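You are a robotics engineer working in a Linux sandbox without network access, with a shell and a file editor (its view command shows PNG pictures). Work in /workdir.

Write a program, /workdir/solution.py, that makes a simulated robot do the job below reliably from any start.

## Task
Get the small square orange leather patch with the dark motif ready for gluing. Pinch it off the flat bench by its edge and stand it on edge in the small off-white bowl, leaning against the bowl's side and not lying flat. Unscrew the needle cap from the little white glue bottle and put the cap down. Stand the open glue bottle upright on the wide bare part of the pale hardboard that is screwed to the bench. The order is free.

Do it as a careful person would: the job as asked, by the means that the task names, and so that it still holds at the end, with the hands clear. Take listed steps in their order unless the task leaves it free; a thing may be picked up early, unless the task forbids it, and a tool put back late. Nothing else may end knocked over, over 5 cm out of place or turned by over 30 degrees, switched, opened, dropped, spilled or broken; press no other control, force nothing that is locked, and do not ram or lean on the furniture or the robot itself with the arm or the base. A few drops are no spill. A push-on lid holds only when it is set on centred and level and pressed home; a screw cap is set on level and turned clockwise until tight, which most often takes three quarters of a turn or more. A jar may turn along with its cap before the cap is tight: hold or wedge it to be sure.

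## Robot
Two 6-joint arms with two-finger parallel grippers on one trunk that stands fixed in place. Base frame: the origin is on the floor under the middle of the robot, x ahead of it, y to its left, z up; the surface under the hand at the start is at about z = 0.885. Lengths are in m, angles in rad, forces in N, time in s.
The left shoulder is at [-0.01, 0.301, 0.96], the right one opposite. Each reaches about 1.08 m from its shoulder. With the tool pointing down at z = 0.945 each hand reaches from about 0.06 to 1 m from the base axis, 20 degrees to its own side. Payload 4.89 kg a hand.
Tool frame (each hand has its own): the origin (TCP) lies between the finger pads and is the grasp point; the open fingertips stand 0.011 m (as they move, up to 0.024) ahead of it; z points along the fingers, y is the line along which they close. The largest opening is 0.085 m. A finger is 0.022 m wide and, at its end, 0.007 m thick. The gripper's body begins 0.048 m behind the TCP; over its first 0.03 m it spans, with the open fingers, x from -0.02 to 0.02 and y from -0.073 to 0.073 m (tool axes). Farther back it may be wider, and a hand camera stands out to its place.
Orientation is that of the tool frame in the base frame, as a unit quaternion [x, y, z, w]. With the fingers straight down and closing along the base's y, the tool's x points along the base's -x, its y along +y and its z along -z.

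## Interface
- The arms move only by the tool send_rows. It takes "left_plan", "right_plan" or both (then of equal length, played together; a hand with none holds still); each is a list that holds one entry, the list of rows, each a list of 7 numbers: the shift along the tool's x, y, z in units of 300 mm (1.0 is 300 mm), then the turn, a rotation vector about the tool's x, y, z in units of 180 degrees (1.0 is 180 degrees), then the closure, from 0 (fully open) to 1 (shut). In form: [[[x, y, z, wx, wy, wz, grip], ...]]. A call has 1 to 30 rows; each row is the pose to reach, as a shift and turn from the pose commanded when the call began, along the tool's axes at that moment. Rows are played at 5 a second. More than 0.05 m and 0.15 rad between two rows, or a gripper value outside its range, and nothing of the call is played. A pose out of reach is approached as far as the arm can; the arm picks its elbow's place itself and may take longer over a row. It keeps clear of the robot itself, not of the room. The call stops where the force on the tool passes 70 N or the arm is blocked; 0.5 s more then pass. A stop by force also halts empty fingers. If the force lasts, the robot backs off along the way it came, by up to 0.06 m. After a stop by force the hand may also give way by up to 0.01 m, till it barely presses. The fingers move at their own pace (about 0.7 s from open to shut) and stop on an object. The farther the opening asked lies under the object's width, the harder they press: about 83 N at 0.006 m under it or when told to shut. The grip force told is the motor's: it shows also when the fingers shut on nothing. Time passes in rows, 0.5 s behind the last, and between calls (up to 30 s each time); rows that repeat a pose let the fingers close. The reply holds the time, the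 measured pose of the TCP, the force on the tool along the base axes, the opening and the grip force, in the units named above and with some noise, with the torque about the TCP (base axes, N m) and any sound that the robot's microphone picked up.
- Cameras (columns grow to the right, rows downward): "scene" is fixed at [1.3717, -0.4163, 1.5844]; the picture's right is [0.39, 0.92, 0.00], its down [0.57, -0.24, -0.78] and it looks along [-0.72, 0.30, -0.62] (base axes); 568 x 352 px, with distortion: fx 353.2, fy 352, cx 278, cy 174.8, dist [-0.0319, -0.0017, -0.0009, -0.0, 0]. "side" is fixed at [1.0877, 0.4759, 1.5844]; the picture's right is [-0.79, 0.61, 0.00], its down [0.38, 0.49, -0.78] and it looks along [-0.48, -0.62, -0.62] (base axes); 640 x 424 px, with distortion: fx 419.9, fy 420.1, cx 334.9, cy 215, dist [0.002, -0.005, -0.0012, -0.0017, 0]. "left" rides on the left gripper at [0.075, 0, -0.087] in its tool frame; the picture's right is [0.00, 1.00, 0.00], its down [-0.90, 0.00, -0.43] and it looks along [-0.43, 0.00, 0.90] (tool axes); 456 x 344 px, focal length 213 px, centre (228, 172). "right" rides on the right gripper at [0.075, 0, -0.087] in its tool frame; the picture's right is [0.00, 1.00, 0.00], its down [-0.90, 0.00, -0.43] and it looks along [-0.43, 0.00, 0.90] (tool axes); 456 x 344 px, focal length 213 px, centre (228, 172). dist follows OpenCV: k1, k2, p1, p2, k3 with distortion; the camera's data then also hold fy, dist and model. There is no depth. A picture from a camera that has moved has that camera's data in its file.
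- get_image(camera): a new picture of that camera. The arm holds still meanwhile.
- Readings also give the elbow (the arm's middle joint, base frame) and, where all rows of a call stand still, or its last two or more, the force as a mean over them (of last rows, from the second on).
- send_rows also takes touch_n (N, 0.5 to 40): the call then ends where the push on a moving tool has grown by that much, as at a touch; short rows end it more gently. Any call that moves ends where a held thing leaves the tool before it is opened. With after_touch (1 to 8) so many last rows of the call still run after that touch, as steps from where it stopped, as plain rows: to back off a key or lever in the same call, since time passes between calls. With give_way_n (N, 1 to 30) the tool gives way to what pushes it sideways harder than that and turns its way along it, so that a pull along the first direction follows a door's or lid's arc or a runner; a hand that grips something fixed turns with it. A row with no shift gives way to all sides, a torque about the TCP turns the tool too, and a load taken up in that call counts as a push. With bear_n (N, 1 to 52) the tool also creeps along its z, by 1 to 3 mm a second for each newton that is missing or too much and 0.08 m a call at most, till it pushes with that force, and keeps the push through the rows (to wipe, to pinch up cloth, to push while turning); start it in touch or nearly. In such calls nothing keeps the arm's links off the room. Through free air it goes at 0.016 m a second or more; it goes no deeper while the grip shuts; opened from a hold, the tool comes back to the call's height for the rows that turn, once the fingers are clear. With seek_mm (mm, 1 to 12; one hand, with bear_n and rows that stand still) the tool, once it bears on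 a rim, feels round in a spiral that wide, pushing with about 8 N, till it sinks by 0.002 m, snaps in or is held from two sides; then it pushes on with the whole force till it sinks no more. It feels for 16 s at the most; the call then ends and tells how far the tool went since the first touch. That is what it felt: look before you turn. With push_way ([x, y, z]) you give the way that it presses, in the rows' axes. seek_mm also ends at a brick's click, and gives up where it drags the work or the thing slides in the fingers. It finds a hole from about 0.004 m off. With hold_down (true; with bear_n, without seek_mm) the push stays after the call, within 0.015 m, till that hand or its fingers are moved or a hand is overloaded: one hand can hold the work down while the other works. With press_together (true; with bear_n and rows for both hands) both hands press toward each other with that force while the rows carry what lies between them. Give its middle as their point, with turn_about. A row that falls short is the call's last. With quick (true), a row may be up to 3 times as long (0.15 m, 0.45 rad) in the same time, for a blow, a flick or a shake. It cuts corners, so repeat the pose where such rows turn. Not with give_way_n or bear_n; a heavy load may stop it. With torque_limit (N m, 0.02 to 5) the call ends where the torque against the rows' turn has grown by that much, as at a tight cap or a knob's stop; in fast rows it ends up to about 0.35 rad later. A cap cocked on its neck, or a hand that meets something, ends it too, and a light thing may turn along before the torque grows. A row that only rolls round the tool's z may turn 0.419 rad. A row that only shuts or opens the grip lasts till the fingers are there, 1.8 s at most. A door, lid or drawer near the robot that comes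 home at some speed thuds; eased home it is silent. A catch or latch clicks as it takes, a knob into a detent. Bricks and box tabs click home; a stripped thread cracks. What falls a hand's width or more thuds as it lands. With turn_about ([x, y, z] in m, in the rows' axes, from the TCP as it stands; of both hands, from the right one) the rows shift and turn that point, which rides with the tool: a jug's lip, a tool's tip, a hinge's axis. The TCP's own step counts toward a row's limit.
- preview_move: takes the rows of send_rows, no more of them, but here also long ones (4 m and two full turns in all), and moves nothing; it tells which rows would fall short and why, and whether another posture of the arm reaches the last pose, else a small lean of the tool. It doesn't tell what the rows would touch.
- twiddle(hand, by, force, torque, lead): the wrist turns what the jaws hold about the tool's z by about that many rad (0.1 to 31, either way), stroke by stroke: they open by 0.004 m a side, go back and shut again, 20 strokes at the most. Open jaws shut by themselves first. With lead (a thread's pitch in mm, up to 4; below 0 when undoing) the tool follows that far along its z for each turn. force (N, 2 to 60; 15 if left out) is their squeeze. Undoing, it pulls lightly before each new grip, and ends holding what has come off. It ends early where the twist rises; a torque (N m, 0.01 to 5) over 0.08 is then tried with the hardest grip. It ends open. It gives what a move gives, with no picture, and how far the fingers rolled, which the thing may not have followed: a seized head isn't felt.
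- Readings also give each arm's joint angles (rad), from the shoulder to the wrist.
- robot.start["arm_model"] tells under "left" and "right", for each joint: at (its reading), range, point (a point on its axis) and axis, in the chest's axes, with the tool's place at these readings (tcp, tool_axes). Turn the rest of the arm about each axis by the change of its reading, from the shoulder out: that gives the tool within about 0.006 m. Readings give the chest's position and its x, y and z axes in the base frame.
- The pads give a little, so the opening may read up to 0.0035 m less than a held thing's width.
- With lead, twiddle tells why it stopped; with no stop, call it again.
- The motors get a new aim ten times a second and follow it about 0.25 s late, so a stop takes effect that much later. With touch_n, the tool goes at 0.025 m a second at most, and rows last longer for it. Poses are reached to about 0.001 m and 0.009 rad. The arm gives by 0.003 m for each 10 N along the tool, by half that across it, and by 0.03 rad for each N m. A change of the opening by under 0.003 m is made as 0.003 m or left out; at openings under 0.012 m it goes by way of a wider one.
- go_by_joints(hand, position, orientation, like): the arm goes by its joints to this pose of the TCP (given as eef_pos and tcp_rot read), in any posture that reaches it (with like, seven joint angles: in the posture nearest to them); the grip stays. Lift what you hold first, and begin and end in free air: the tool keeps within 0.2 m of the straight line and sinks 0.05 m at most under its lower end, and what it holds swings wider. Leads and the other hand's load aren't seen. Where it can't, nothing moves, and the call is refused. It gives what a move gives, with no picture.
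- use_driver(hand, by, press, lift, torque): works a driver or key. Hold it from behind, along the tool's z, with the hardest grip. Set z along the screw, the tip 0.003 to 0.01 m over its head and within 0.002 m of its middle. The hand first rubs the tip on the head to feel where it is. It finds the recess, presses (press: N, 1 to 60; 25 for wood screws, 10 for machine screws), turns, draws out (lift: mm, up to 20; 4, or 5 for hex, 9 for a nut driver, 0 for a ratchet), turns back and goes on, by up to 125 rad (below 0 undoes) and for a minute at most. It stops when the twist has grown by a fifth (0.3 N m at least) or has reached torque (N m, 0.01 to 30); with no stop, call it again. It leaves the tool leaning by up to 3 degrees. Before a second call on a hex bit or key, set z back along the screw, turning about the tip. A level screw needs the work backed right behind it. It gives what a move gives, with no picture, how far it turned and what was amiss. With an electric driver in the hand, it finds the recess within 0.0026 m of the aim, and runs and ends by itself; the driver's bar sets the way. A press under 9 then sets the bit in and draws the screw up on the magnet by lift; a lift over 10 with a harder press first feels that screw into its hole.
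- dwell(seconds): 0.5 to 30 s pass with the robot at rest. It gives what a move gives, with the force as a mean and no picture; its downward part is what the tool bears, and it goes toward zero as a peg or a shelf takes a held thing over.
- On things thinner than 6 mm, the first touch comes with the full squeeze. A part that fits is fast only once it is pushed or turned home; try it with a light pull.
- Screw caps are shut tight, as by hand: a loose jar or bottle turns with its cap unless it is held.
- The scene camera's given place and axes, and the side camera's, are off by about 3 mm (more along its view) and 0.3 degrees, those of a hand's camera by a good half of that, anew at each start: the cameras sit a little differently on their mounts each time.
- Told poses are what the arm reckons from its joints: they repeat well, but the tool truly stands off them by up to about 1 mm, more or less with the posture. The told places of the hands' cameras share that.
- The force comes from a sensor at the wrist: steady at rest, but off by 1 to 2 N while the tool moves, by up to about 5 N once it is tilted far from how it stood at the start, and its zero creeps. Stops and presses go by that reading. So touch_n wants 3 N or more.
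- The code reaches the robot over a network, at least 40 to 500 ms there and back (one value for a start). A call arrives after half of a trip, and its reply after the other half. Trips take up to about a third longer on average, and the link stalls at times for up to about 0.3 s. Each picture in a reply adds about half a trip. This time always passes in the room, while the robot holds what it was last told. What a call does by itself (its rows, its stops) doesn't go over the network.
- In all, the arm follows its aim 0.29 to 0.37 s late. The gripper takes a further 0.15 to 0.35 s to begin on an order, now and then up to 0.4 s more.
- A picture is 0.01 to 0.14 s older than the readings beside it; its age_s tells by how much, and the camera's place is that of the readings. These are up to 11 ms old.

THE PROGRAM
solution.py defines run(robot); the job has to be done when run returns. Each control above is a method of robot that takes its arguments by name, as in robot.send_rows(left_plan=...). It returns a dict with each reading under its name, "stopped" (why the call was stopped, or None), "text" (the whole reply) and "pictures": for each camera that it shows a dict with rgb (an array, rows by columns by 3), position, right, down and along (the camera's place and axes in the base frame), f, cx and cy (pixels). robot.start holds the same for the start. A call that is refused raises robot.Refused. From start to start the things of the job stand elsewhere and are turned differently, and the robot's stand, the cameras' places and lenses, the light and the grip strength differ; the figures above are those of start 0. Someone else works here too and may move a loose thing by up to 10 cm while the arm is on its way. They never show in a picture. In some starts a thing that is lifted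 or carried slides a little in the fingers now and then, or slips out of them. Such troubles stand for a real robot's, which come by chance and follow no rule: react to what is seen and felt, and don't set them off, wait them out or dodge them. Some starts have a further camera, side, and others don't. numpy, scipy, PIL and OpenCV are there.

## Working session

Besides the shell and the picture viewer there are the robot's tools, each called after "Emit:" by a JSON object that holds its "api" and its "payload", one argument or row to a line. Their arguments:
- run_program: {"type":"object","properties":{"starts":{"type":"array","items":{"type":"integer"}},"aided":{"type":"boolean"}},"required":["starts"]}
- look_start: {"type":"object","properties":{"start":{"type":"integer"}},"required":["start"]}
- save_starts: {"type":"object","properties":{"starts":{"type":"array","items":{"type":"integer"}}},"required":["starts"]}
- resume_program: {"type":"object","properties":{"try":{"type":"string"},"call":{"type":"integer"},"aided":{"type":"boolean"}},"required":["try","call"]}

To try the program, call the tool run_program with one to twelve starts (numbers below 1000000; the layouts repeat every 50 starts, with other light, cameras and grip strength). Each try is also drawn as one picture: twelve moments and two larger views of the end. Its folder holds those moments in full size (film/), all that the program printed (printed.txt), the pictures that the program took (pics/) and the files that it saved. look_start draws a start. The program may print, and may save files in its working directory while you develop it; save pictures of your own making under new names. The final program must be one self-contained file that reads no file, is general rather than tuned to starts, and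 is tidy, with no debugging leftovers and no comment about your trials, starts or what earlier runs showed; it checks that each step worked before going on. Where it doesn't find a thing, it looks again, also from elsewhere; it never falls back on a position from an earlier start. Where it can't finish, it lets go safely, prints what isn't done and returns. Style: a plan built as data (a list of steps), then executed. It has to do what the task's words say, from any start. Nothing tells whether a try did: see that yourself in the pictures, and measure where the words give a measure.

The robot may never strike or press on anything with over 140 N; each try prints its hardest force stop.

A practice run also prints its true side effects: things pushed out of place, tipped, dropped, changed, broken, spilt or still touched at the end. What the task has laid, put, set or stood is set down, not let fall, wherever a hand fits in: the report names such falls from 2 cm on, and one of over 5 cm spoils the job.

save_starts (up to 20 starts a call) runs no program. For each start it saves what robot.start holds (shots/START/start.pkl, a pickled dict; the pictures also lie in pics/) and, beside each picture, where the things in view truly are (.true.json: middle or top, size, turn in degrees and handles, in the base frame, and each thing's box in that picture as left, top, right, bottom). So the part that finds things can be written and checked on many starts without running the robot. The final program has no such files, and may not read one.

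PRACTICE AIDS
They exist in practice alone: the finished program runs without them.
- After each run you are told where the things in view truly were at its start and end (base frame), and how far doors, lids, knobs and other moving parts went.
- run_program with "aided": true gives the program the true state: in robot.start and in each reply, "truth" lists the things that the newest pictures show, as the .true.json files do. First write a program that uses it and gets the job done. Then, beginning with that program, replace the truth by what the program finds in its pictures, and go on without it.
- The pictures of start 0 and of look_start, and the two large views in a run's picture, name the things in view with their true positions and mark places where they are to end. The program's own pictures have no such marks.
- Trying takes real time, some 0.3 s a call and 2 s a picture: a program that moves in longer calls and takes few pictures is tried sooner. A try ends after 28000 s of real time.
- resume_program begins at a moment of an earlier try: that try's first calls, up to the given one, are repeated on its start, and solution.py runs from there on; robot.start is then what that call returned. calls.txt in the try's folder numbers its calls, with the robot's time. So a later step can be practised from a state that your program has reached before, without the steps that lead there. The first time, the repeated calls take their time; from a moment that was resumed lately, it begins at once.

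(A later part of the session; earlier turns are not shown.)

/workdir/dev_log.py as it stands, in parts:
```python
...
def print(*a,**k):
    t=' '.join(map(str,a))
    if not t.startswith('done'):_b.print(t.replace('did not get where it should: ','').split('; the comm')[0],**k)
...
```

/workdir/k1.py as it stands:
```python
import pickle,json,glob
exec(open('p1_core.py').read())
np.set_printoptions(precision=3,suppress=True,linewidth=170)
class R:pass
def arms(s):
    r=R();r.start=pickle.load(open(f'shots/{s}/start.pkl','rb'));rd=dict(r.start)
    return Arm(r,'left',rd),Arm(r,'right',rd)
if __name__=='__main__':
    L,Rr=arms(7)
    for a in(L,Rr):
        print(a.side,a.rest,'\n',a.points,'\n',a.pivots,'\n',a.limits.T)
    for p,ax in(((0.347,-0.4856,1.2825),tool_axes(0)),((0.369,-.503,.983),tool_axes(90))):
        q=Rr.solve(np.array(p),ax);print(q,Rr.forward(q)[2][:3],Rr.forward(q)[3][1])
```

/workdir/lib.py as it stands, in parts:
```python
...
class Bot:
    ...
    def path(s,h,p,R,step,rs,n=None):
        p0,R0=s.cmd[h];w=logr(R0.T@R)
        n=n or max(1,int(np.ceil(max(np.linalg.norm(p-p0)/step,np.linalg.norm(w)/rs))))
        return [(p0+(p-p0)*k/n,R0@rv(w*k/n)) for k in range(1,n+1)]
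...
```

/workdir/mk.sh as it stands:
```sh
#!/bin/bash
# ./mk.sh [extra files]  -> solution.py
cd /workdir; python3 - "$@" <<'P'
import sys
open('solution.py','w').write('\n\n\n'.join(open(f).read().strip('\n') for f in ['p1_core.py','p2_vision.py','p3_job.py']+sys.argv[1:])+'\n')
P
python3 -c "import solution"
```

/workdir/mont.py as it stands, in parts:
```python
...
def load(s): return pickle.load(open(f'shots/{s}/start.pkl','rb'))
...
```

Emit:
{"api": "run_program", "payload": {
  "starts": [40,41,42,43,44,45,46,47,48,49]
}}

```text
start 40: the program ran to its end; ended at 421 s after 208 calls; force stops 0; side effects: none; picture: runs/049_start40/film.png
truly, at the start (base frame, m): square leather patch middle [0.272, -0.045, 0.886], turned 8.0 degrees; dye dish middle [0.363, -0.49, 0.903], turned -141.0 degrees; glue bottle middle [0.938, 0.141, 0.923], turned -90.0 degrees; bare hardboard top [0.71, -0.375, 0.888], turned -90.0 degrees; lever punch ram middle [0.71, -0.625, 1.066], slid to -0.0 (shut 0.0, open 0.036); rosette tooling stamp middle [0.675, -0.506, 0.893], turned -90.0 degrees; lever punch lever middle [0.738, -0.679, 1.221], turned to -0.0 degrees (shut 0.0, open 90.0); camouflage wallet blank middle [0.728, -0.104, 0.892], turned -104.0 degrees; sandpaper piece middle [0.855, -0.462, 0.888], its own corners [[0.827, -0.454, 0.888], [0.849, -0.493, 0.888], [0.883, -0.468, 0.888], [0.861, -0.432, 0.888]], 100% lying open
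truly, at the end (base frame, m): square leather patch middle [0.359, -0.517, 0.913], turned -174.0 degrees; dye dish middle [0.362, -0.492, 0.903], turned -140.0 degrees; glue bottle middle [0.642, -0.342, 0.921], turned -130.0 degrees; bare hardboard top [0.71, -0.375, 0.888], turned -90.0 degrees; lever punch ram middle [0.71, -0.625, 1.066], slid to -0.0 (shut 0.0, open 0.036); lever punch lever middle [0.738, -0.679, 1.221], turned to -0.0 degrees (shut 0.0, open 90.0); rosette tooling stamp middle [0.675, -0.506, 0.893], turned -90.0 degrees; rotary tool middle [0.676, 0.397, 0.9], turned -6.0 degrees
truly, parts that move: lever punch ram slides from 0 (shut) to 36 (open) mm: -0 at the start, -0 to -0 on the way, -0 at the end; lever punch lever turns from 0 (shut) to 90 (open) degrees: -0 at the start, -0 to -0 on the way, -0 at the end; sanding drum turns from 0 (shut) to 360 (open) degrees: 0 at the start, 0 to 0 on the way, 0 at the end; gauge foot slides from 0 (shut) to 16 (open) mm: -0 at the start, -0 to -0 on the way, -0 at the end; gauge lift key slides from 0 (shut) to 16 (open) mm: -0 at the start, -0 to -0 on the way, -0 at the end
pinch_patch: the right hand did not get where it should: stopped in row 6 (right hand): the held thing left the tool; the commanded pose is now the measured one
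done: find the bare part of the hardboard
done: stand the glue bottle on the hardboard
done: unscrew the cap
done: put the cap down without letting it fall
done: lean the patch in the bowl

start 41: the program ran to its end; ended at 515 s after 227 calls; force stops 0; side effects: none; picture: runs/049_start41/film.png
truly, at the start (base frame, m): square leather patch middle [0.458, 0.14, 0.886], turned 54.0 degrees; dye dish middle [0.375, -0.267, 0.903], turned 68.0 degrees; glue bottle middle [0.988, 0.191, 0.923], turned -90.0 degrees; bare hardboard top [0.76, -0.325, 0.888], turned -90.0 degrees; camouflage wallet blank middle [0.778, -0.054, 0.892], turned -104.0 degrees; rosette tooling stamp middle [0.725, -0.456, 0.893], turned -90.0 degrees; leather pocket strip middle [0.753, 0.134, 0.89], turned -86.0 degrees; leather pocket strip middle [0.756, 0.125, 0.892], turned -90.0 degrees; leather pocket strip middle [0.765, 0.113, 0.894], turned -98.0 degrees; leather pocket strip middle [0.767, 0.112, 0.895], turned -98.0 degrees
truly, at the end (base frame, m): square leather patch middle [0.396, -0.283, 0.913], turned -116.0 degrees; dye dish middle [0.377, -0.268, 0.903], turned 68.0 degrees; glue bottle middle [0.684, -0.293, 0.921], turned -129.0 degrees; bare hardboard top [0.76, -0.325, 0.888], turned -90.0 degrees; lever punch ram middle [0.76, -0.575, 1.066], slid to -0.0 (shut 0.0, open 0.036); lever punch lever middle [0.788, -0.629, 1.221], turned to -0.0 degrees (shut 0.0, open 90.0); rosette tooling stamp middle [0.725, -0.456, 0.893], turned -90.0 degrees
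truly, parts that move: lever punch ram slides from 0 (shut) to 36 (open) mm: -0 at the start, -0 to -0 on the way, -0 at the end; lever punch lever turns from 0 (shut) to 90 (open) degrees: -0 at the start, -0 to -0 on the way, -0 at the end; sanding drum turns from 0 (shut) to 360 (open) degrees: 0 at the start, 0 to 0 on the way, 0 at the end; rotary tool switch slides from 0 (shut) to 7 (open) mm: 0 at the start, 0 to 0 on the way, 0 at the end; top drawer slides from 0 (shut) to 475 (open) mm: 0 at the start, 0 to 0 on the way, 0 at the end; second drawer slides from 0 (shut) to 475 (open) mm: 0 at the start, 0 to 0 on the way, 0 at the end
carry_patch: the left hand did not get where it should: stopped in row 15 (left hand): the held thing left the tool; the commanded pose is now the measured one
done: find the bare part of the hardboard
done: stand the glue bottle on the hardboard
done: unscrew the cap
done: put the cap down without letting it fall
done: lean the patch in the bowl

start 42: the program ran to its end; ended at 588 s after 284 calls; force stops 0; side effects: none; picture: runs/049_start42/film.png
truly, at the start (base frame, m): square leather patch middle [0.288, 0.106, 0.886], turned -134.0 degrees; dye dish middle [0.259, -0.22, 0.903], turned 91.0 degrees; glue bottle middle [0.888, 0.141, 0.923], turned -90.0 degrees; bare hardboard top [0.66, -0.375, 0.888], turned -90.0 degrees; rounded leather panel middle [0.646, 0.242, 0.896], turned -85.0 degrees; rounded leather panel middle [0.636, 0.256, 0.893], turned -86.0 degrees; rounded leather panel middle [0.647, 0.247, 0.894], turned -83.0 degrees; rounded leather panel middle [0.63, 0.263, 0.891], turned -89.0 degrees; leather pocket strip middle [0.653, 0.084, 0.89], turned -86.0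 degrees; leather pocket strip middle [0.656, 0.075, 0.892], turned -90.0 degrees; leather pocket strip middle [0.667, 0.062, 0.895], turned -98.0 degrees; leather pocket strip middle [0.665, 0.063, 0.894], turned -98.0 degrees; rotary tool switch middle [0.591, 0.401, 0.918], slid to 0.0 (shut 0.0, open 0.007); camouflage wallet blank middle [0.678, -0.104, 0.892], turned -104.0 degrees; rotary tool middle [0.626, 0.397, 0.9], turned -6.0 degrees; grid mat middle [0.729, 0.05, 0.889], turned -90.0 degrees
truly, at the end (base frame, m): square leather patch middle [0.254, -0.245, 0.913], turned -176.0 degrees; dye dish middle [0.258, -0.221, 0.903], turned 92.0 degrees; glue bottle middle [0.587, -0.343, 0.921], turned -128.0 degrees; bare hardboard top [0.66, -0.375, 0.888], turned -90.0 degrees; lever punch ram middle [0.66, -0.625, 1.066], slid to -0.0 (shut 0.0, open 0.036); lever punch lever middle [0.688, -0.679, 1.221], turned to -0.0 degrees (shut 0.0, open 90.0); rosette tooling stamp middle [0.625, -0.506, 0.893], turned -90.0 degrees; rotary tool middle [0.626, 0.397, 0.9], turned -6.0 degrees; needle cap middle [0.668, -0.341, 0.908], turned -126.0 degrees; rounded leather panel middle [0.63, 0.263, 0.891], turned -89.0 degrees; rounded leather panel middle [0.636, 0.256, 0.893], turned -86.0 degrees; rounded leather panel middle [0.647, 0.247, 0.894], turned -83.0 degrees; rounded leather panel middle [0.646, 0.242, 0.896], turned -85.0 degrees; sanding drum middle [0.726, 0.385, 0.9], turned to 0.0 degrees (shut 0.0, open 360.0)
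truly, parts that move: rotary tool switch slides from 0 (shut) to 7 (open) mm: 0 at the start, 0 to 0 on the way, 0 at the end; lever punch ram slides from 0 (shut) to 36 (open) mm: -0 at the start, -0 to -0 on the way, -0 at the end; sanding drum turns from 0 (shut) to 360 (open) degrees: 0 at the start, 0 to 0 on the way, 0 at the end; lever punch lever turns from 0 (shut) to 90 (open) degrees: -0 at the start, -0 to -0 on the way, -0 at the end
pinch_patch: the fingers did not catch the patch's edges
pinch_patch: the fingers did not catch the patch's edges
pinch_patch: the fingers did not catch the patch's edges
done: find the bare part of the hardboard
done: stand the glue bottle on the hardboard
done: unscrew the cap
done: put the cap down without letting it fall
done: lean the patch in the bowl

start 43: the program ran to its end; ended at 438 s after 187 calls; force stops 0; side effects: none; picture: runs/049_start43/film.png
truly, at the start (base frame, m): square leather patch middle [0.298, -0.232, 0.886], turned 79.0 degrees; dye dish middle [0.487, -0.415, 0.903], turned 154.0 degrees; glue bottle middle [0.938, 0.191, 0.923], turned -90.0 degrees; bare hardboard top [0.71, -0.325, 0.888], turned -90.0 degrees; leather pocket strip middle [0.703, 0.134, 0.89], turned -86.0 degrees; leather pocket strip middle [0.706, 0.125, 0.892], turned -90.0 degrees; leather pocket strip middle [0.715, 0.113, 0.894], turned -98.0 degrees; leather pocket strip middle [0.717, 0.112, 0.895], turned -98.0 degrees; rosette tooling stamp middle [0.675, -0.456, 0.893], turned -90.0 degrees; lever punch ram middle [0.71, -0.575, 1.066], slid to -0.0 (shut 0.0, open 0.036); rounded leather panel middle [0.696, 0.292, 0.896], turned -85.0 degrees; rounded leather panel middle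 [0.686, 0.306, 0.893], turned -86.0 degrees; rounded leather panel middle [0.697, 0.297, 0.894], turned -83.0 degrees; rounded leather panel middle [0.68, 0.313, 0.891], turned -89.0 degrees; camouflage wallet blank middle [0.728, -0.054, 0.892], turned -104.0 degrees; grid mat middle [0.779, 0.1, 0.889], turned -90.0 degrees
truly, at the end (base frame, m): square leather patch middle [0.501, -0.439, 0.912], turned 51.0 degrees; dye dish middle [0.489, -0.418, 0.903], turned 156.0 degrees; glue bottle middle [0.64, -0.29, 0.921], turned -128.0 degrees; bare hardboard top [0.71, -0.325, 0.888], turned -90.0 degrees; lever punch ram middle [0.71, -0.575, 1.066], slid to -0.0 (shut 0.0, open 0.036); lever punch lever middle [0.738, -0.629, 1.221], turned to -0.0 degrees (shut 0.0, open 90.0); rosette tooling stamp middle [0.675, -0.456, 0.893], turned -90.0 degrees; rotary tool middle [0.676, 0.447, 0.9], turned -6.0 degrees; rounded leather panel middle [0.68, 0.313, 0.891], turned -89.0 degrees; rounded leather panel middle [0.686, 0.306, 0.893], turned -86.0 degrees
truly, parts that move: lever punch ram slides from 0 (shut) to 36 (open) mm: -0 at the start, -0 to -0 on the way, -0 at the end; lever punch lever turns from 0 (shut) to 90 (open) degrees: -0 at the start, -0 to -0 on the way, -0 at the end; sanding drum turns from 0 (shut) to 360 (open) degrees: 0 at the start, 0 to 0 on the way, 0 at the end; gauge lift key slides from 0 (shut) to 16 (open) mm: -0 at the start, -0 to -0 on the way, -0 at the end; gauge foot slides from 0 (shut) to 16 (open) mm: -0 at the start, -0 to -0 on the way, -0 at the end
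done: find the bare part of the hardboard
done: stand the glue bottle on the hardboard
done: unscrew the cap
done: put the cap down without letting it fall
done: lean the patch in the bowl

start 44: the program ran to its end; ended at 412 s after 191 calls; force stops 0; side effects: none; picture: runs/049_start44/film.png
truly, at the start (base frame, m): square leather patch middle [0.491, 0.178, 0.886], turned -49.0 degrees; dye dish middle [0.502, -0.294, 0.903], turned -50.0 degrees; glue bottle middle [0.988, 0.191, 0.923], turned -90.0 degrees; bare hardboard top [0.76, -0.325, 0.888], turned -90.0 degrees; camouflage wallet blank middle [0.778, -0.054, 0.892], turned -104.0 degrees; rosette tooling stamp middle [0.725, -0.456, 0.893], turned -90.0 degrees; leather pocket strip middle [0.753, 0.134, 0.89], turned -86.0 degrees
truly, at the end (base frame, m): square leather patch middle [0.523, -0.312, 0.913], turned -112.0 degrees; dye dish middle [0.504, -0.297, 0.903], turned -51.0 degrees; glue bottle middle [0.692, -0.287, 0.921], turned -127.0 degrees; bare hardboard top [0.76, -0.325, 0.888], turned -90.0 degrees; lever punch ram middle [0.76, -0.575, 1.066], slid to -0.0 (shut 0.0, open 0.036); rotary tool switch middle [0.691, 0.451, 0.918], slid to 0.0 (shut 0.0, open 0.007); lever punch lever middle [0.788, -0.629, 1.221], turned to -0.0 degrees (shut 0.0, open 90.0); rotary tool middle [0.726, 0.447, 0.9], turned -6.0 degrees; rosette tooling stamp middle [0.725, -0.456, 0.893], turned -90.0 degrees
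truly, parts that move: rotary tool switch slides from 0 (shut) to 7 (open) mm: 0 at the start, 0 to 0 on the way, 0 at the end; lever punch ram slides from 0 (shut) to 36 (open) mm: -0 at the start, -0 to -0 on the way, -0 at the end; lever punch lever turns from 0 (shut) to 90 (open) degrees: -0 at the start, -0 to -0 on the way, -0 at the end; sanding drum turns from 0 (shut) to 360 (open) degrees: 0 at the start, 0 to 0 on the way, 0 at the end; top drawer slides from 0 (shut) to 475 (open) mm: 0 at the start, 0 to 0 on the way, 0 at the end
done: find the bare part of the hardboard
done: stand the glue bottle on the hardboard
done: unscrew the cap
done: put the cap down without letting it fall
done: lean the patch in the bowl

start 45: the program ran to its end; ended at 376 s after 183 calls; force stops 0; side effects: none; picture: runs/049_start45/film.png
truly, at the start (base frame, m): square leather patch middle [0.335, -0.195, 0.886], turned -65.0 degrees; dye dish middle [0.433, -0.059, 0.903], turned 134.0 degrees; glue bottle middle [0.938, 0.141, 0.923], turned -90.0 degrees; bare hardboard top [0.71, -0.375, 0.888], turned -90.0 degrees; rosette tooling stamp middle [0.675, -0.506, 0.893], turned -90.0 degrees; lever punch ram middle [0.71, -0.625, 1.066], slid to -0.0 (shut 0.0, open 0.036); camouflage wallet blank middle [0.728, -0.104, 0.892], turned -104.0 degrees; lever punch lever middle [0.738, -0.679, 1.221], turned to -0.0 degrees (shut 0.0, open 90.0); sandpaper piece middle [0.855, -0.462, 0.888], its own corners [[0.827, -0.454, 0.888], [0.849, -0.493, 0.888], [0.883, -0.468, 0.888], [0.861, -0.432, 0.888]], 100% lying open; sandpaper strip middle [0.925, -0.346, 0.894], its own corners [[0.883, -0.339, 0.888], [0.861, -0.357, 0.888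], [0.982, -0.379, 0.888], [0.958, -0.332, 0.888]], 77% lying open
truly, at the end (base frame, m): square leather patch middle [0.461, -0.057, 0.913], turned -75.0 degrees; dye dish middle [0.437, -0.058, 0.903], turned 135.0 degrees; glue bottle middle [0.64, -0.341, 0.921], turned -128.0 degrees; bare hardboard top [0.71, -0.375, 0.888], turned -90.0 degrees; lever punch ram middle [0.71, -0.625, 1.066], slid to -0.0 (shut 0.0, open 0.036); rotary tool switch middle [0.641, 0.401, 0.918], slid to 0.0 (shut 0.0, open 0.007); lever punch lever middle [0.738, -0.679, 1.221], turned to -0.0 degrees (shut 0.0, open 90.0); rosette tooling stamp middle [0.675, -0.506, 0.893], turned -90.0 degrees; rotary tool middle [0.676, 0.397, 0.9], turned -6.0 degrees
truly, parts that move: lever punch ram slides from 0 (shut) to 36 (open) mm: -0 at the start, -0 to -0 on the way, -0 at the end; lever punch lever turns from 0 (shut) to 90 (open) degrees: -0 at the start, -0 to -0 on the way, -0 at the end; rotary tool switch slides from 0 (shut) to 7 (open) mm: 0 at the start, 0 to 0 on the way, 0 at the end; sanding drum turns from 0 (shut) to 360 (open) degrees: 0 at the start, 0 to 0 on the way, 0 at the end
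done: find the bare part of the hardboard
done: stand the glue bottle on the hardboard
done: unscrew the cap
done: put the cap down without letting it fall
done: lean the patch in the bowl

start 46: the program ran to its end; ended at 424 s after 194 calls; force stops 0; side effects: none; picture: runs/049_start46/film.png
truly, at the start (base frame, m): square leather patch middle [0.487, 0.088, 0.886], turned -84.0 degrees; dye dish middle [0.409, -0.288, 0.903], turned 38.0 degrees; glue bottle middle [0.938, 0.191, 0.923], turned -90.0 degrees; bare hardboard top [0.71, -0.325, 0.888], turned -90.0 degrees; camouflage wallet blank middle [0.728, -0.054, 0.892], turned -104.0 degrees; rosette tooling stamp middle [0.675, -0.456, 0.893], turned -90.0 degrees; lever punch ram middle [0.71, -0.575, 1.066], slid to -0.0 (shut 0.0, open 0.036); leather pocket strip middle [0.703, 0.134, 0.89], turned -86.0 degrees; leather pocket strip middle [0.706, 0.125, 0.892], turned -90.0 degrees; leather pocket strip middle [0.715, 0.113, 0.894], turned -98.0 degrees; leather pocket strip middle [0.717, 0.112, 0.895], turned -98.0 degrees; rounded leather panel middle [0.696, 0.292, 0.896], turned -85.0 degrees; rounded leather panel middle [0.686, 0.306, 0.893], turned -86.0 degrees; rounded leather panel middle [0.68, 0.313, 0.891], turned -89.0 degrees; rounded leather panel middle [0.697, 0.297, 0.894], turned -83.0 degrees
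truly, at the end (base frame, m): square leather patch middle [0.423, -0.312, 0.913], turned -134.0 degrees; dye dish middle [0.411, -0.292, 0.903], turned 37.0 degrees; glue bottle middle [0.637, -0.288, 0.921], turned -128.0 degrees; bare hardboard top [0.71, -0.325, 0.888], turned -90.0 degrees; lever punch ram middle [0.71, -0.575, 1.066], slid to -0.0 (shut 0.0, open 0.036); lever punch lever middle [0.738, -0.629, 1.221], turned to -0.0 degrees (shut 0.0, open 90.0); rosette tooling stamp middle [0.675, -0.456, 0.893], turned -90.0 degrees; rotary tool middle [0.676, 0.447, 0.9], turned -6.0 degrees; rounded leather panel middle [0.68, 0.313, 0.891], turned -89.0 degrees; rounded leather panel middle [0.686, 0.306, 0.893], turned -86.0 degrees
truly, parts that move: lever punch ram slides from 0 (shut) to 36 (open) mm: -0 at the start, -0 to -0 on the way, -0 at the end; lever punch lever turns from 0 (shut) to 90 (open) degrees: -0 at the start, -0 to -0 on the way, -0 at the end; sanding drum turns from 0 (shut) to 360 (open) degrees: 0 at the start, 0 to 0 on the way, 0 at the end; top drawer slides from 0 (shut) to 475 (open) mm: 0 at the start, 0 to 0 on the way, 0 at the end
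done: find the bare part of the hardboard
done: stand the glue bottle on the hardboard
done: unscrew the cap
done: put the cap down without letting it fall
done: lean the patch in the bowl

start 47: the program ran to its end; ended at 528 s after 230 calls; force stops 0; side effects: none; picture: runs/049_start47/film.png
truly, at the start (base frame, m): square leather patch middle [0.219, 0.177, 0.886], turned -162.0 degrees; dye dish middle [0.305, -0.355, 0.903], turned -145.0 degrees; glue bottle middle [0.888, 0.141, 0.923], turned -90.0 degrees; bare hardboard top [0.66, -0.375, 0.888], turned -90.0 degrees; rounded leather panel middle [0.645, 0.242, 0.896], turned -85.0 degrees; rounded leather panel middle [0.636, 0.256, 0.893], turned -86.0 degrees; rounded leather panel middle [0.63, 0.263, 0.891], turned -89.0 degrees; rounded leather panel middle [0.647, 0.247, 0.894], turned -83.0 degrees; rotary tool switch middle [0.591, 0.401, 0.918], slid to 0.0 (shut 0.0, open 0.007); leather pocket strip middle [0.653, 0.084, 0.89], turned -86.0 degrees; leather pocket strip middle [0.656, 0.075, 0.892], turned -90.0 degrees; leather pocket strip middle [0.665, 0.063, 0.894], turned -98.0 degrees; leather pocket strip middle [0.667, 0.063, 0.895], turned -98.0 degrees; rotary tool middle [0.626, 0.397, 0.9], turned -6.0 degrees; grid mat middle [0.729, 0.05, 0.889], turned -90.0 degrees; sanding drum middle [0.726, 0.386, 0.9], turned to 0.0 degrees (shut 0.0, open 360.0)
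truly, at the end (base frame, m): square leather patch middle [0.3, -0.382, 0.912], turned 10.0 degrees; dye dish middle [0.304, -0.358, 0.903], turned -145.0 degrees; glue bottle middle [0.588, -0.344, 0.921], turned -129.0 degrees; bare hardboard top [0.66, -0.375, 0.888], turned -90.0 degrees; lever punch ram middle [0.66, -0.625, 1.066], slid to -0.0 (shut 0.0, open 0.036); lever punch lever middle [0.688, -0.679, 1.221], turned to -0.0 degrees (shut 0.0, open 90.0); rotary tool middle [0.626, 0.397, 0.9], turned -6.0 degrees; rosette tooling stamp middle [0.625, -0.506, 0.893], turned -90.0 degrees; needle cap middle [0.669, -0.34, 0.908], turned -127.0 degrees; rounded leather panel middle [0.63, 0.263, 0.891], turned -89.0 degrees; rounded leather panel middle [0.636, 0.256, 0.893], turned -86.0 degrees; rounded leather panel middle [0.647, 0.247, 0.894], turned -83.0 degrees; rounded leather panel middle [0.645, 0.242, 0.896], turned -85.0 degrees; sanding drum middle [0.726, 0.386, 0.9], turned to 0.0 degrees (shut 0.0, open 360.0)
truly, parts that move: rotary tool switch slides from 0 (shut) to 7 (open) mm: 0 at the start, 0 to 0 on the way, 0 at the end; sanding drum turns from 0 (shut) to 360 (open) degrees: 0 at the start, 0 to 0 on the way, 0 at the end; lever punch ram slides from 0 (shut) to 36 (open) mm: -0 at the start, -0 to -0 on the way, -0 at the end; lever punch lever turns from 0 (shut) to 90 (open) degrees: -0 at the start, -0 to -0 on the way, -0 at the end
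done: find the bare part of the hardboard
done: stand the glue bottle on the hardboard
done: unscrew the cap
done: put the cap down without letting it fall
done: lean the patch in the bowl

start 48: the program ran to its end; ended at 433 s after 190 calls; force stops 0; side effects: none; picture: runs/049_start48/film.png
truly, at the start (base frame, m): square leather patch middle [0.285, -0.016, 0.886], turned -81.0 degrees; dye dish middle [0.422, -0.086, 0.903], turned -130.0 degrees; glue bottle middle [0.938, 0.091, 0.923], turned -90.0 degrees; bare hardboard top [0.71, -0.425, 0.888], turned -90.0 degrees; rounded leather panel middle [0.695, 0.192, 0.896], turned -85.0 degrees; rounded leather panel middle [0.686, 0.206, 0.893], turned -86.0 degrees; rounded leather panel middle [0.68, 0.213, 0.891], turned -89.0 degrees; rounded leather panel middle [0.697, 0.197, 0.894], turned -83.0 degrees; leather pocket strip middle [0.703, 0.034, 0.89], turned -86.0 degrees; leather pocket strip middle [0.706, 0.025, 0.892], turned -90.0 degrees; leather pocket strip middle [0.715, 0.013, 0.894], turned -98.0 degrees; leather pocket strip middle [0.717, 0.013, 0.895], turned -98.0 degrees; rotary tool switch middle [0.641, 0.351, 0.918], slid to 0.0 (shut 0.0, open 0.007); rotary tool middle [0.676, 0.347, 0.9], turned -6.0 degrees; grid mat middle [0.779, 0.0, 0.889], turned -90.0 degrees; sanding drum middle [0.776, 0.336, 0.9], turned to 0.0 degrees (shut 0.0, open 360.0)
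truly, at the end (base frame, m): square leather patch middle [0.443, -0.07, 0.912], turned 151.0 degrees; dye dish middle [0.424, -0.085, 0.903], turned -129.0 degrees; glue bottle middle [0.634, -0.396, 0.921], turned -128.0 degrees; bare hardboard top [0.71, -0.425, 0.888], turned -90.0 degrees; lever punch ram middle [0.71, -0.675, 1.066], slid to -0.0 (shut 0.0, open 0.036); rosette tooling stamp middle [0.675, -0.556, 0.893], turned -90.0 degrees; rotary tool middle [0.676, 0.347, 0.9], turned -6.0 degrees; lever punch lever middle [0.738, -0.729, 1.221], turned to -0.0 degrees (shut 0.0, open 90.0); needle cap middle [0.717, -0.391, 0.908], turned -128.0 degrees
truly, parts that move: rotary tool switch slides from 0 (shut) to 7 (open) mm: 0 at the start, 0 to 0 on the way, 0 at the end; sanding drum turns from 0 (shut) to 360 (open) degrees: 0 at the start, 0 to 0 on the way, 0 at the end; lever punch ram slides from 0 (shut) to 36 (open) mm: -0 at the start, -0 to -0 on the way, -0 at the end; lever punch lever turns from 0 (shut) to 90 (open) degrees: -0 at the start, -0 to -0 on the way, -0 at the end
done: find the bare part of the hardboard
done: stand the glue bottle on the hardboard
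done: unscrew the cap
done: put the cap down without letting it fall
done: lean the patch in the bowl

start 49: the program ran to its end; ended at 447 s after 196 calls; force stops 0; side effects: none; picture: runs/049_start49/film.png
truly, at the start (base frame, m): square leather patch middle [0.274, -0.015, 0.886], turned 22.0 degrees; dye dish middle [0.413, -0.287, 0.903], turned -74.0 degrees; glue bottle middle [0.888, 0.091, 0.923], turned -90.0 degrees; bare hardboard top [0.66, -0.425, 0.888], turned -90.0 degrees; rosette tooling stamp middle [0.625, -0.556, 0.893], turned -90.0 degrees; lever punch ram middle [0.66, -0.675, 1.066], slid to -0.0 (shut 0.0, open 0.036); rounded leather panel middle [0.645, 0.192, 0.896], turned -85.0 degrees; rounded leather panel middle [0.636, 0.206, 0.893], turned -86.0 degrees; rounded leather panel middle [0.63, 0.213, 0.891], turned -89.0 degrees; rounded leather panel middle [0.647, 0.197, 0.894], turned -83.0 degrees; leather pocket strip middle [0.653, 0.034, 0.89], turned -86.0 degrees; leather pocket strip middle [0.656, 0.025, 0.892], turned -90.0 degrees; leather pocket strip middle [0.665, 0.013, 0.894], turned -98.0 degrees; leather pocket strip middle [0.667, 0.013, 0.895], turned -98.0 degrees; lever punch lever middle [0.688, -0.729, 1.221], turned to -0.0 degrees (shut 0.0, open 90.0); sandpaper piece middle [0.805, -0.512, 0.888], its own corners [[0.777, -0.504, 0.888], [0.799, -0.543, 0.888], [0.833, -0.518, 0.888], [0.811, -0.482, 0.888]], 100% lying open
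truly, at the end (base frame, m): square leather patch middle [0.435, -0.305, 0.913], turned -115.0 degrees; dye dish middle [0.416, -0.29, 0.903], turned -76.0 degrees; glue bottle middle [0.589, -0.39, 0.921], turned -130.0 degrees; bare hardboard top [0.66, -0.425, 0.888], turned -90.0 degrees; lever punch ram middle [0.66, -0.675, 1.066], slid to -0.0 (shut 0.0, open 0.036); rosette tooling stamp middle [0.625, -0.556, 0.893], turned -90.0 degrees; lever punch lever middle [0.688, -0.729, 1.221], turned to -0.0 degrees (shut 0.0, open 90.0); rotary tool middle [0.626, 0.347, 0.9], turned -6.0 degrees; needle cap middle [0.669, -0.387, 0.908], turned -130.0 degrees
truly, parts that move: lever punch ram slides from 0 (shut) to 36 (open) mm: -0 at the start, -0 to -0 on the way, -0 at the end; lever punch lever turns from 0 (shut) to 90 (open) degrees: -0 at the start, -0 to -0 on the way, -0 at the end; rotary tool switch slides from 0 (shut) to 7 (open) mm: 0 at the start, 0 to 0 on the way, 0 at the end; sanding drum turns from 0 (shut) to 360 (open) degrees: 0 at the start, 0 to 0 on the way, 0 at the end
done: find the bare part of the hardboard
done: stand the glue bottle on the hardboard
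done: unscrew the cap
done: put the cap down without letting it fall
done: lean the patch in the bowl
```

```bash
cd /workdir; python3 - <<'E'
import glob,cv2,numpy as np
T=[]
for s in range(40,50):
    fs=sorted(glob.glob(f'runs/049_start{s}/pics/*.png'))
    a=cv2.imread(fs[-3]);b=cv2.imread(fs[-1])
    a=cv2.resize(a[40:240,78:378],(270,180),interpolation=cv2.INTER_AREA)
    b=cv2.resize(b[15:165,115:340],(270,180),interpolation=cv2.INTER_CUBIC)
    t=np.vstack([a,b]);cv2.putText(t,str(s),(4,16),0,.6,(0,255,255),2);T.append(t)
cv2.imwrite('v/a.png',np.vstack([np.hstack(T[:5]),np.hstack(T[5:])]))
E
grep -n -i "left the tool\|thud" runs/049_start41/calls.txt runs/049_start40/calls.txt | cut -c1-260; head -3 runs/049_start41/calls.txt | cut -c1-200; ls runs/049_start41; cmp solution.py v/solution_048.py && echo same
```

```text
1 3.5 s send_rows
2 5.2 s send_rows
3 8.2 s send_rows
calls.txt
film
film.png
pics
printed.txt
solution.py
same
```

View /workdir/v/a.png

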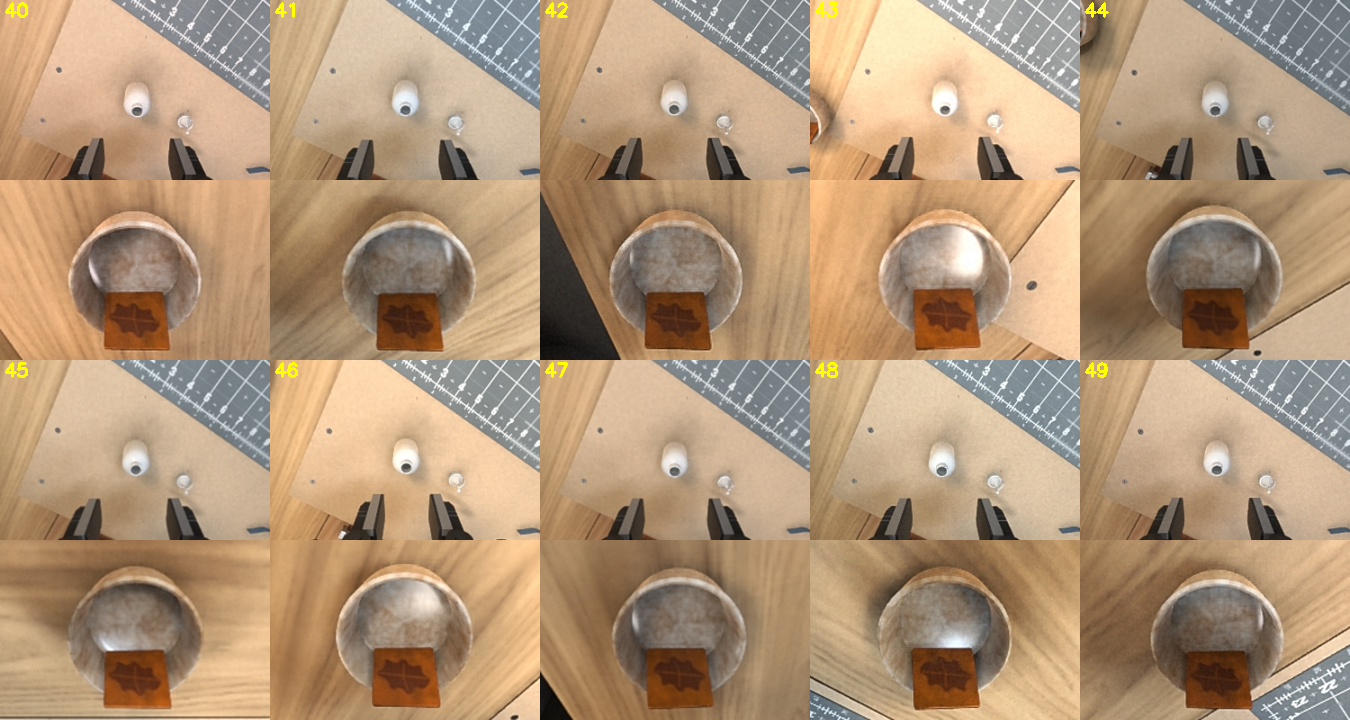

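```bash
cd /workdir && awk 'NR>=140 && NR<=178 {printf "%s:%s%s ", $1,$2,($4=="get_image"?"*":"")}' runs/049_start41/calls.txt; echo; python3 - <<'E'
import glob,json,os,numpy as np
fs=sorted(glob.glob('runs/049_start41/pics/*.json'))
for f in fs:
    n=int(os.path.basename(f)[:3])
    if 140<=n<=190:
        c=json.load(open(f));print(os.path.basename(f)[:-5],np.round(c['position'],3).tolist(),end='; ')
E
python3 - <<'E'
import json,glob
for r in ('047_start231','047_start283'):
    M=json.load(open(f'/workdir/runs/{r}/moves.json'));print();print([(m[1][:6],m[4],round(m[6][2],3)) for m in M if m[1] in('carry_patch','hover_by_bowl')])
E
```

```text
140:328.8 141:333.5 142:336.1 143:336.4* 144:339.1 145:339.4* 146:340.9 147:343.8 148:345.2 149:345.4* 150:347.2 151:348.8 152:350.5 153:352.3 154:353.9 155:356.4 156:360.2 157:363.9 158:365.5 159:368.6 160:370.3 161:370.6* 162:372.3 163:378.1 164:380.9 165:381.1* 166:383.5 167:386.7 168:389.0 169:392.0 170:394.3 171:399.1 172:402.3 173:403.8 174:407.0 175:407.2* 176:409.8 177:413.3 178:415.8 
159_right [0.619, -0.331, 1.134]; 162_right [0.644, -0.228, 1.135]; 166_right [0.747, -0.252, 1.134]; 169_right [0.273, -0.332, 1.366]; 173_left [0.276, 0.148, 1.367]; 177_left [0.458, 0.082, 1.068]; 179_left [0.462, 0.084, 1.03]; 184_left [0.464, 0.084, 1.017]; 
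[('carry_', 14, 0.982), ('hover_', 17, 1.001)]

[('carry_', 14, 0.982), ('hover_', 17, 0.999)]
```

```bash
cd /workdir && python3 - <<'E'
import glob,json,os,cv2,numpy as np
T=[]
for f in sorted(glob.glob('runs/049_start42/pics/*.json'))[30:]:
    c=json.load(open(f));p=np.array(c['position'])
    if p[2]<1.021 and p[0]<.5:
        i=cv2.imread(f[:-5]+'.png')[100:300,110:350];i=cv2.resize(i,None,fx=1.35,fy=1.35,interpolation=cv2.INTER_CUBIC)
        cv2.putText(i,os.path.basename(f)[:-5],(3,14),0,.5,(0,255,255),1);T.append(i);print(os.path.basename(f)[:-5],p.round(3).tolist(),end='; ')
cv2.imwrite('v/a.png',np.hstack(T[:4]))
E
cmp solution.py v/solution_048.py && echo "solution.py is the tested build"
```

```text
284_right [0.344, 0.053, 1.017]; 296_right [0.277, -0.116, 0.998]; solution.py is the tested build
```

View /workdir/v/a.png

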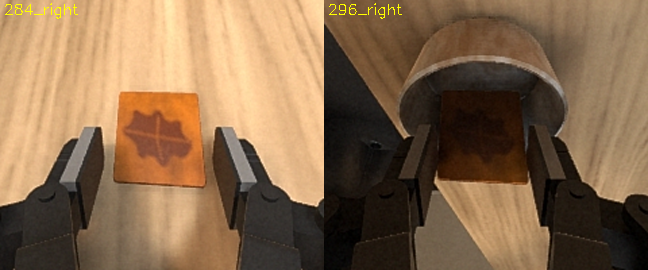

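```bash
cd /workdir && python3 - <<'E'
import glob,json,os,cv2,numpy as np
F=[]
for f in sorted(glob.glob('runs/049_start42/pics/*.json'))[28:]:
    c=json.load(open(f));p=np.array(c['position'])
    if p[2]<1.075 and p[0]<.5 and p[1]>0:F.append((f,p));print(os.path.basename(f)[:-5],p.round(4).tolist(),np.round(c['along'],2).tolist())
T=[]
for f,p in F[2::3][:4]:
    i=cv2.imread(f[:-5]+'.png')[100:300,110:350];i=cv2.resize(i,None,fx=1.35,fy=1.35,interpolation=cv2.INTER_CUBIC)
    cv2.putText(i,os.path.basename(f)[:-5],(3,14),0,.5,(0,255,255),1);T.append(i)
cv2.imwrite('v/a.png',np.hstack(T))
E
```

```text
177_right [0.2858, 0.0517, 1.0676] [0.03, 0.49, -0.87]
179_right [0.2831, 0.0545, 1.029] [0.03, 0.49, -0.87]
184_right [0.2882, 0.051, 1.031] [0.03, 0.5, -0.87]
206_right [0.285, 0.0512, 1.0675] [0.03, 0.49, -0.87]
208_right [0.2849, 0.0545, 1.0293] [0.02, 0.49, -0.87]
212_right [0.287, 0.0517, 1.0304] [0.03, 0.5, -0.87]
234_right [0.2855, 0.0514, 1.0677] [0.03, 0.49, -0.87]
236_right [0.2844, 0.0531, 1.0287] [0.03, 0.49, -0.87]
241_right [0.288, 0.0516, 1.0316] [0.03, 0.5, -0.87]
278_right [0.3444, 0.0514, 1.0677] [0.03, 0.5, -0.87]
280_right [0.3421, 0.0542, 1.0294] [0.03, 0.49, -0.87]
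284_right [0.3437, 0.0531, 1.0168] [0.02, 0.5, -0.87]
```

View /workdir/v/a.png

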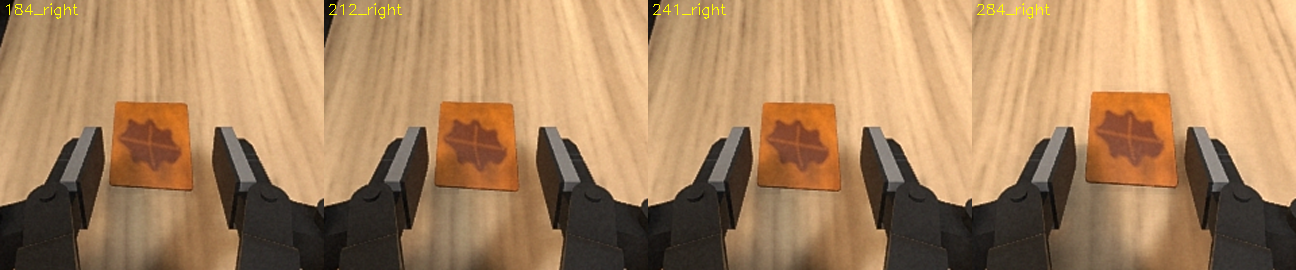

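```bash
cd /workdir; ./mk.sh dev_log.py
```

```text
(no output)
```

Emit:
{"api": "run_program", "payload": {
  "starts": [42]
}}

```text
start 42: the program ran to its end; ended at 637 s after 311 calls; force stops 0; side effects: none; picture: runs/050_start42/film.png
truly, at the start (base frame, m): square leather patch middle [0.288, 0.106, 0.886], turned -134.0 degrees; dye dish middle [0.259, -0.22, 0.903], turned 91.0 degrees; glue bottle middle [0.888, 0.141, 0.923], turned -90.0 degrees; bare hardboard top [0.66, -0.375, 0.888], turned -90.0 degrees; rounded leather panel middle [0.646, 0.242, 0.896], turned -85.0 degrees; rounded leather panel middle [0.636, 0.256, 0.893], turned -86.0 degrees; rounded leather panel middle [0.647, 0.247, 0.894], turned -83.0 degrees; rounded leather panel middle [0.63, 0.263, 0.891], turned -89.0 degrees; leather pocket strip middle [0.653, 0.084, 0.89], turned -86.0 degrees; leather pocket strip middle [0.656, 0.075, 0.892], turned -90.0 degrees; leather pocket strip middle [0.667, 0.062, 0.895], turned -98.0 degrees; leather pocket strip middle [0.665, 0.063, 0.894], turned -98.0 degrees; rotary tool switch middle [0.591, 0.401, 0.918], slid to 0.0 (shut 0.0, open 0.007); camouflage wallet blank middle [0.678, -0.104, 0.892], turned -104.0 degrees; rotary tool middle [0.626, 0.397, 0.9], turned -6.0 degrees; grid mat middle [0.729, 0.05, 0.889], turned -90.0 degrees
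truly, at the end (base frame, m): square leather patch middle [0.254, -0.243, 0.913], turned -174.0 degrees; dye dish middle [0.258, -0.219, 0.903], turned 92.0 degrees; glue bottle middle [0.588, -0.343, 0.921], turned -128.0 degrees; bare hardboard top [0.66, -0.375, 0.888], turned -90.0 degrees; lever punch ram middle [0.66, -0.625, 1.066], slid to -0.0 (shut 0.0, open 0.036); lever punch lever middle [0.688, -0.679, 1.221], turned to -0.0 degrees (shut 0.0, open 90.0); rosette tooling stamp middle [0.625, -0.506, 0.893], turned -90.0 degrees; rotary tool middle [0.626, 0.397, 0.9], turned -6.0 degrees; needle cap middle [0.669, -0.339, 0.908], turned -124.0 degrees; rounded leather panel middle [0.63, 0.263, 0.891], turned -89.0 degrees; rounded leather panel middle [0.636, 0.256, 0.893], turned -86.0 degrees; rounded leather panel middle [0.647, 0.247, 0.894], turned -83.0 degrees; rounded leather panel middle [0.646, 0.242, 0.896], turned -85.0 degrees; sanding drum middle [0.726, 0.385, 0.9], turned to 0.0 degrees (shut 0.0, open 360.0)
truly, parts that move: rotary tool switch slides from 0 (shut) to 7 (open) mm: 0 at the start, 0 to 0 on the way, 0 at the end; lever punch ram slides from 0 (shut) to 36 (open) mm: -0 at the start, -0 to -0 on the way, -0 at the end; sanding drum turns from 0 (shut) to 360 (open) degrees: 0 at the start, 0 to 0 on the way, 0 at the end; lever punch lever turns from 0 (shut) to 90 (open) degrees: -0 at the start, -0 to -0 on the way, -0 at the end
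pinch_patch: the fingers did not catch the patch's edges
pinch_patch: the fingers did not catch the patch's edges
pinch_patch: the fingers did not catch the patch's edges
pinch_patch: the right hand stopped in row 8 (right hand): the held thing left the tool
lean 76  lean 76
```

```bash
cd /workdir; python3 - <<'E'
import json
M=json.load(open('runs/050_start42/moves.json'))
i=[k for k,m in enumerate(M) if m[1]=='pinch_patch'][0]
for m in M[i:i+12]:print(m[0],m[1][:8],m[3],m[4],(m[5] or '')[:150],m[6],m[7],m[8],m[9])
E
cat k4.py off.py | head -60
```

```text
295.7 pinch_pa r 1  [0.3996, -0.4602, 1.1994] 0.05 0.0 [-0.1, -0.2, 0.3]
298.8 pinch_pa r 12  [0.3417, -0.1906, 1.1207] 0.05 0.0 [0.3, -0.8, 0.6]
302.2 pinch_pa r 13  [0.2879, 0.078, 1.0389] 0.05 0.0 [-0.9, -2.5, 1.1]
304.4 pinch_pa r 7  [0.2878, 0.0789, 0.9565] 0.05 0.0 [-1.1, -2.7, 1.2]
307.0 pinch_pa r 8  [0.2853, 0.081, 0.9184] 0.05 0.1 [-1.3, -2.7, 1.2]
308.4 pinch_pa r 2  [0.2851, 0.0814, 0.9126] 0.05 0.0 [-1.1, -2.0, 1.2]
311.6 pinch_pa r 14 stopped in row 9 (right hand): the arm was blocked (forearm on something outside); the commanded pose is now the measured one [0.2891, 0.079, 0.9225] 0.05 0.1 [-0.7, -2.3, 1.2]
312.8 pinch_pa r 2  [0.2889, 0.0788, 0.9214] 0.05 0.1 [-0.6, -2.3, 1.2]
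314.4 pinch_pa r 1  [0.289, 0.0788, 0.9214] 0.0413 0.0 [-0.5, -2.2, 1.2]
315.8 pinch_pa r 3  [0.289, 0.0788, 0.9214] 0.0413 0.2 [-0.8, -2.2, 1.2]
316.9 let_go r 1  [0.289, 0.0788, 0.9214] 0.054 0.0 [-0.5, -2.2, 1.1]
319.9 let_go r 11  [0.2865, 0.03, 0.9552] 0.054 0.0 [-0.8, -2.3, 1.1]
from k1 import *
exec(open('p2_vision.py').read());exec(open('p3_job.py').read())
def setup(s):
    T={}
    for f in glob.glob(f'/workdir/shots/{s}/**/*.true.json',recursive=True):
        d=json.load(open(f));d=d if isinstance(d,list) else d.get('things',d)
        for t in d:T[t['name']]=t
    r=R();r.start=pickle.load(open(f'shots/{s}/start.pkl','rb'));job=Job(r);h=T['bare hardboard']
    job.corner=at_height(np.array(h.get('top') or h.get('centre'))+vec(-.17,.10),MAT_Z);job.spot=job.corner+SPOTS[0]
    for a in job.arms:a.bench_edge=job.corner[0]+BENCH_EDGE
    job.bowl=at_height(T['dye dish']['centre'],BOWL_RIM_Z);job.T=T
    return job
if __name__=='__main__':
  for s in (7,18,32):
    job=setup(s);g=job.bowl
    for a in job.arms:
      for tilt,up in((45,0),(25,0),(0,0),(-40,.02),(-72,.02)):
        print(s,a.side[0],'%3d'%tilt,' '.join('%3d'%max(-99,1e3*a.room(g+UP*up,tool_axes(h,tilt),job.obstacles(bowl=False))) for h in range(0,360,15)))
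import pickle,json,numpy as np
exec(open('p1_core.py').read())
class Fake:
    def __init__(s,n): s.start=pickle.load(open(f'shots/{n}/start.pkl','rb'))
def arms(n=0):
    r=Fake(n);rd=dict(r.start);return Arm(r,'left',rd),Arm(r,'right',rd)
def things(n):
    T={}
    for c in('scene','side','left','right'):
        try:
            for t in json.load(open(f'shots/{n}/pics/000_{c}.true.json'))['things']:T[t['name']]=t
        except FileNotFoundError:pass
    return T
```

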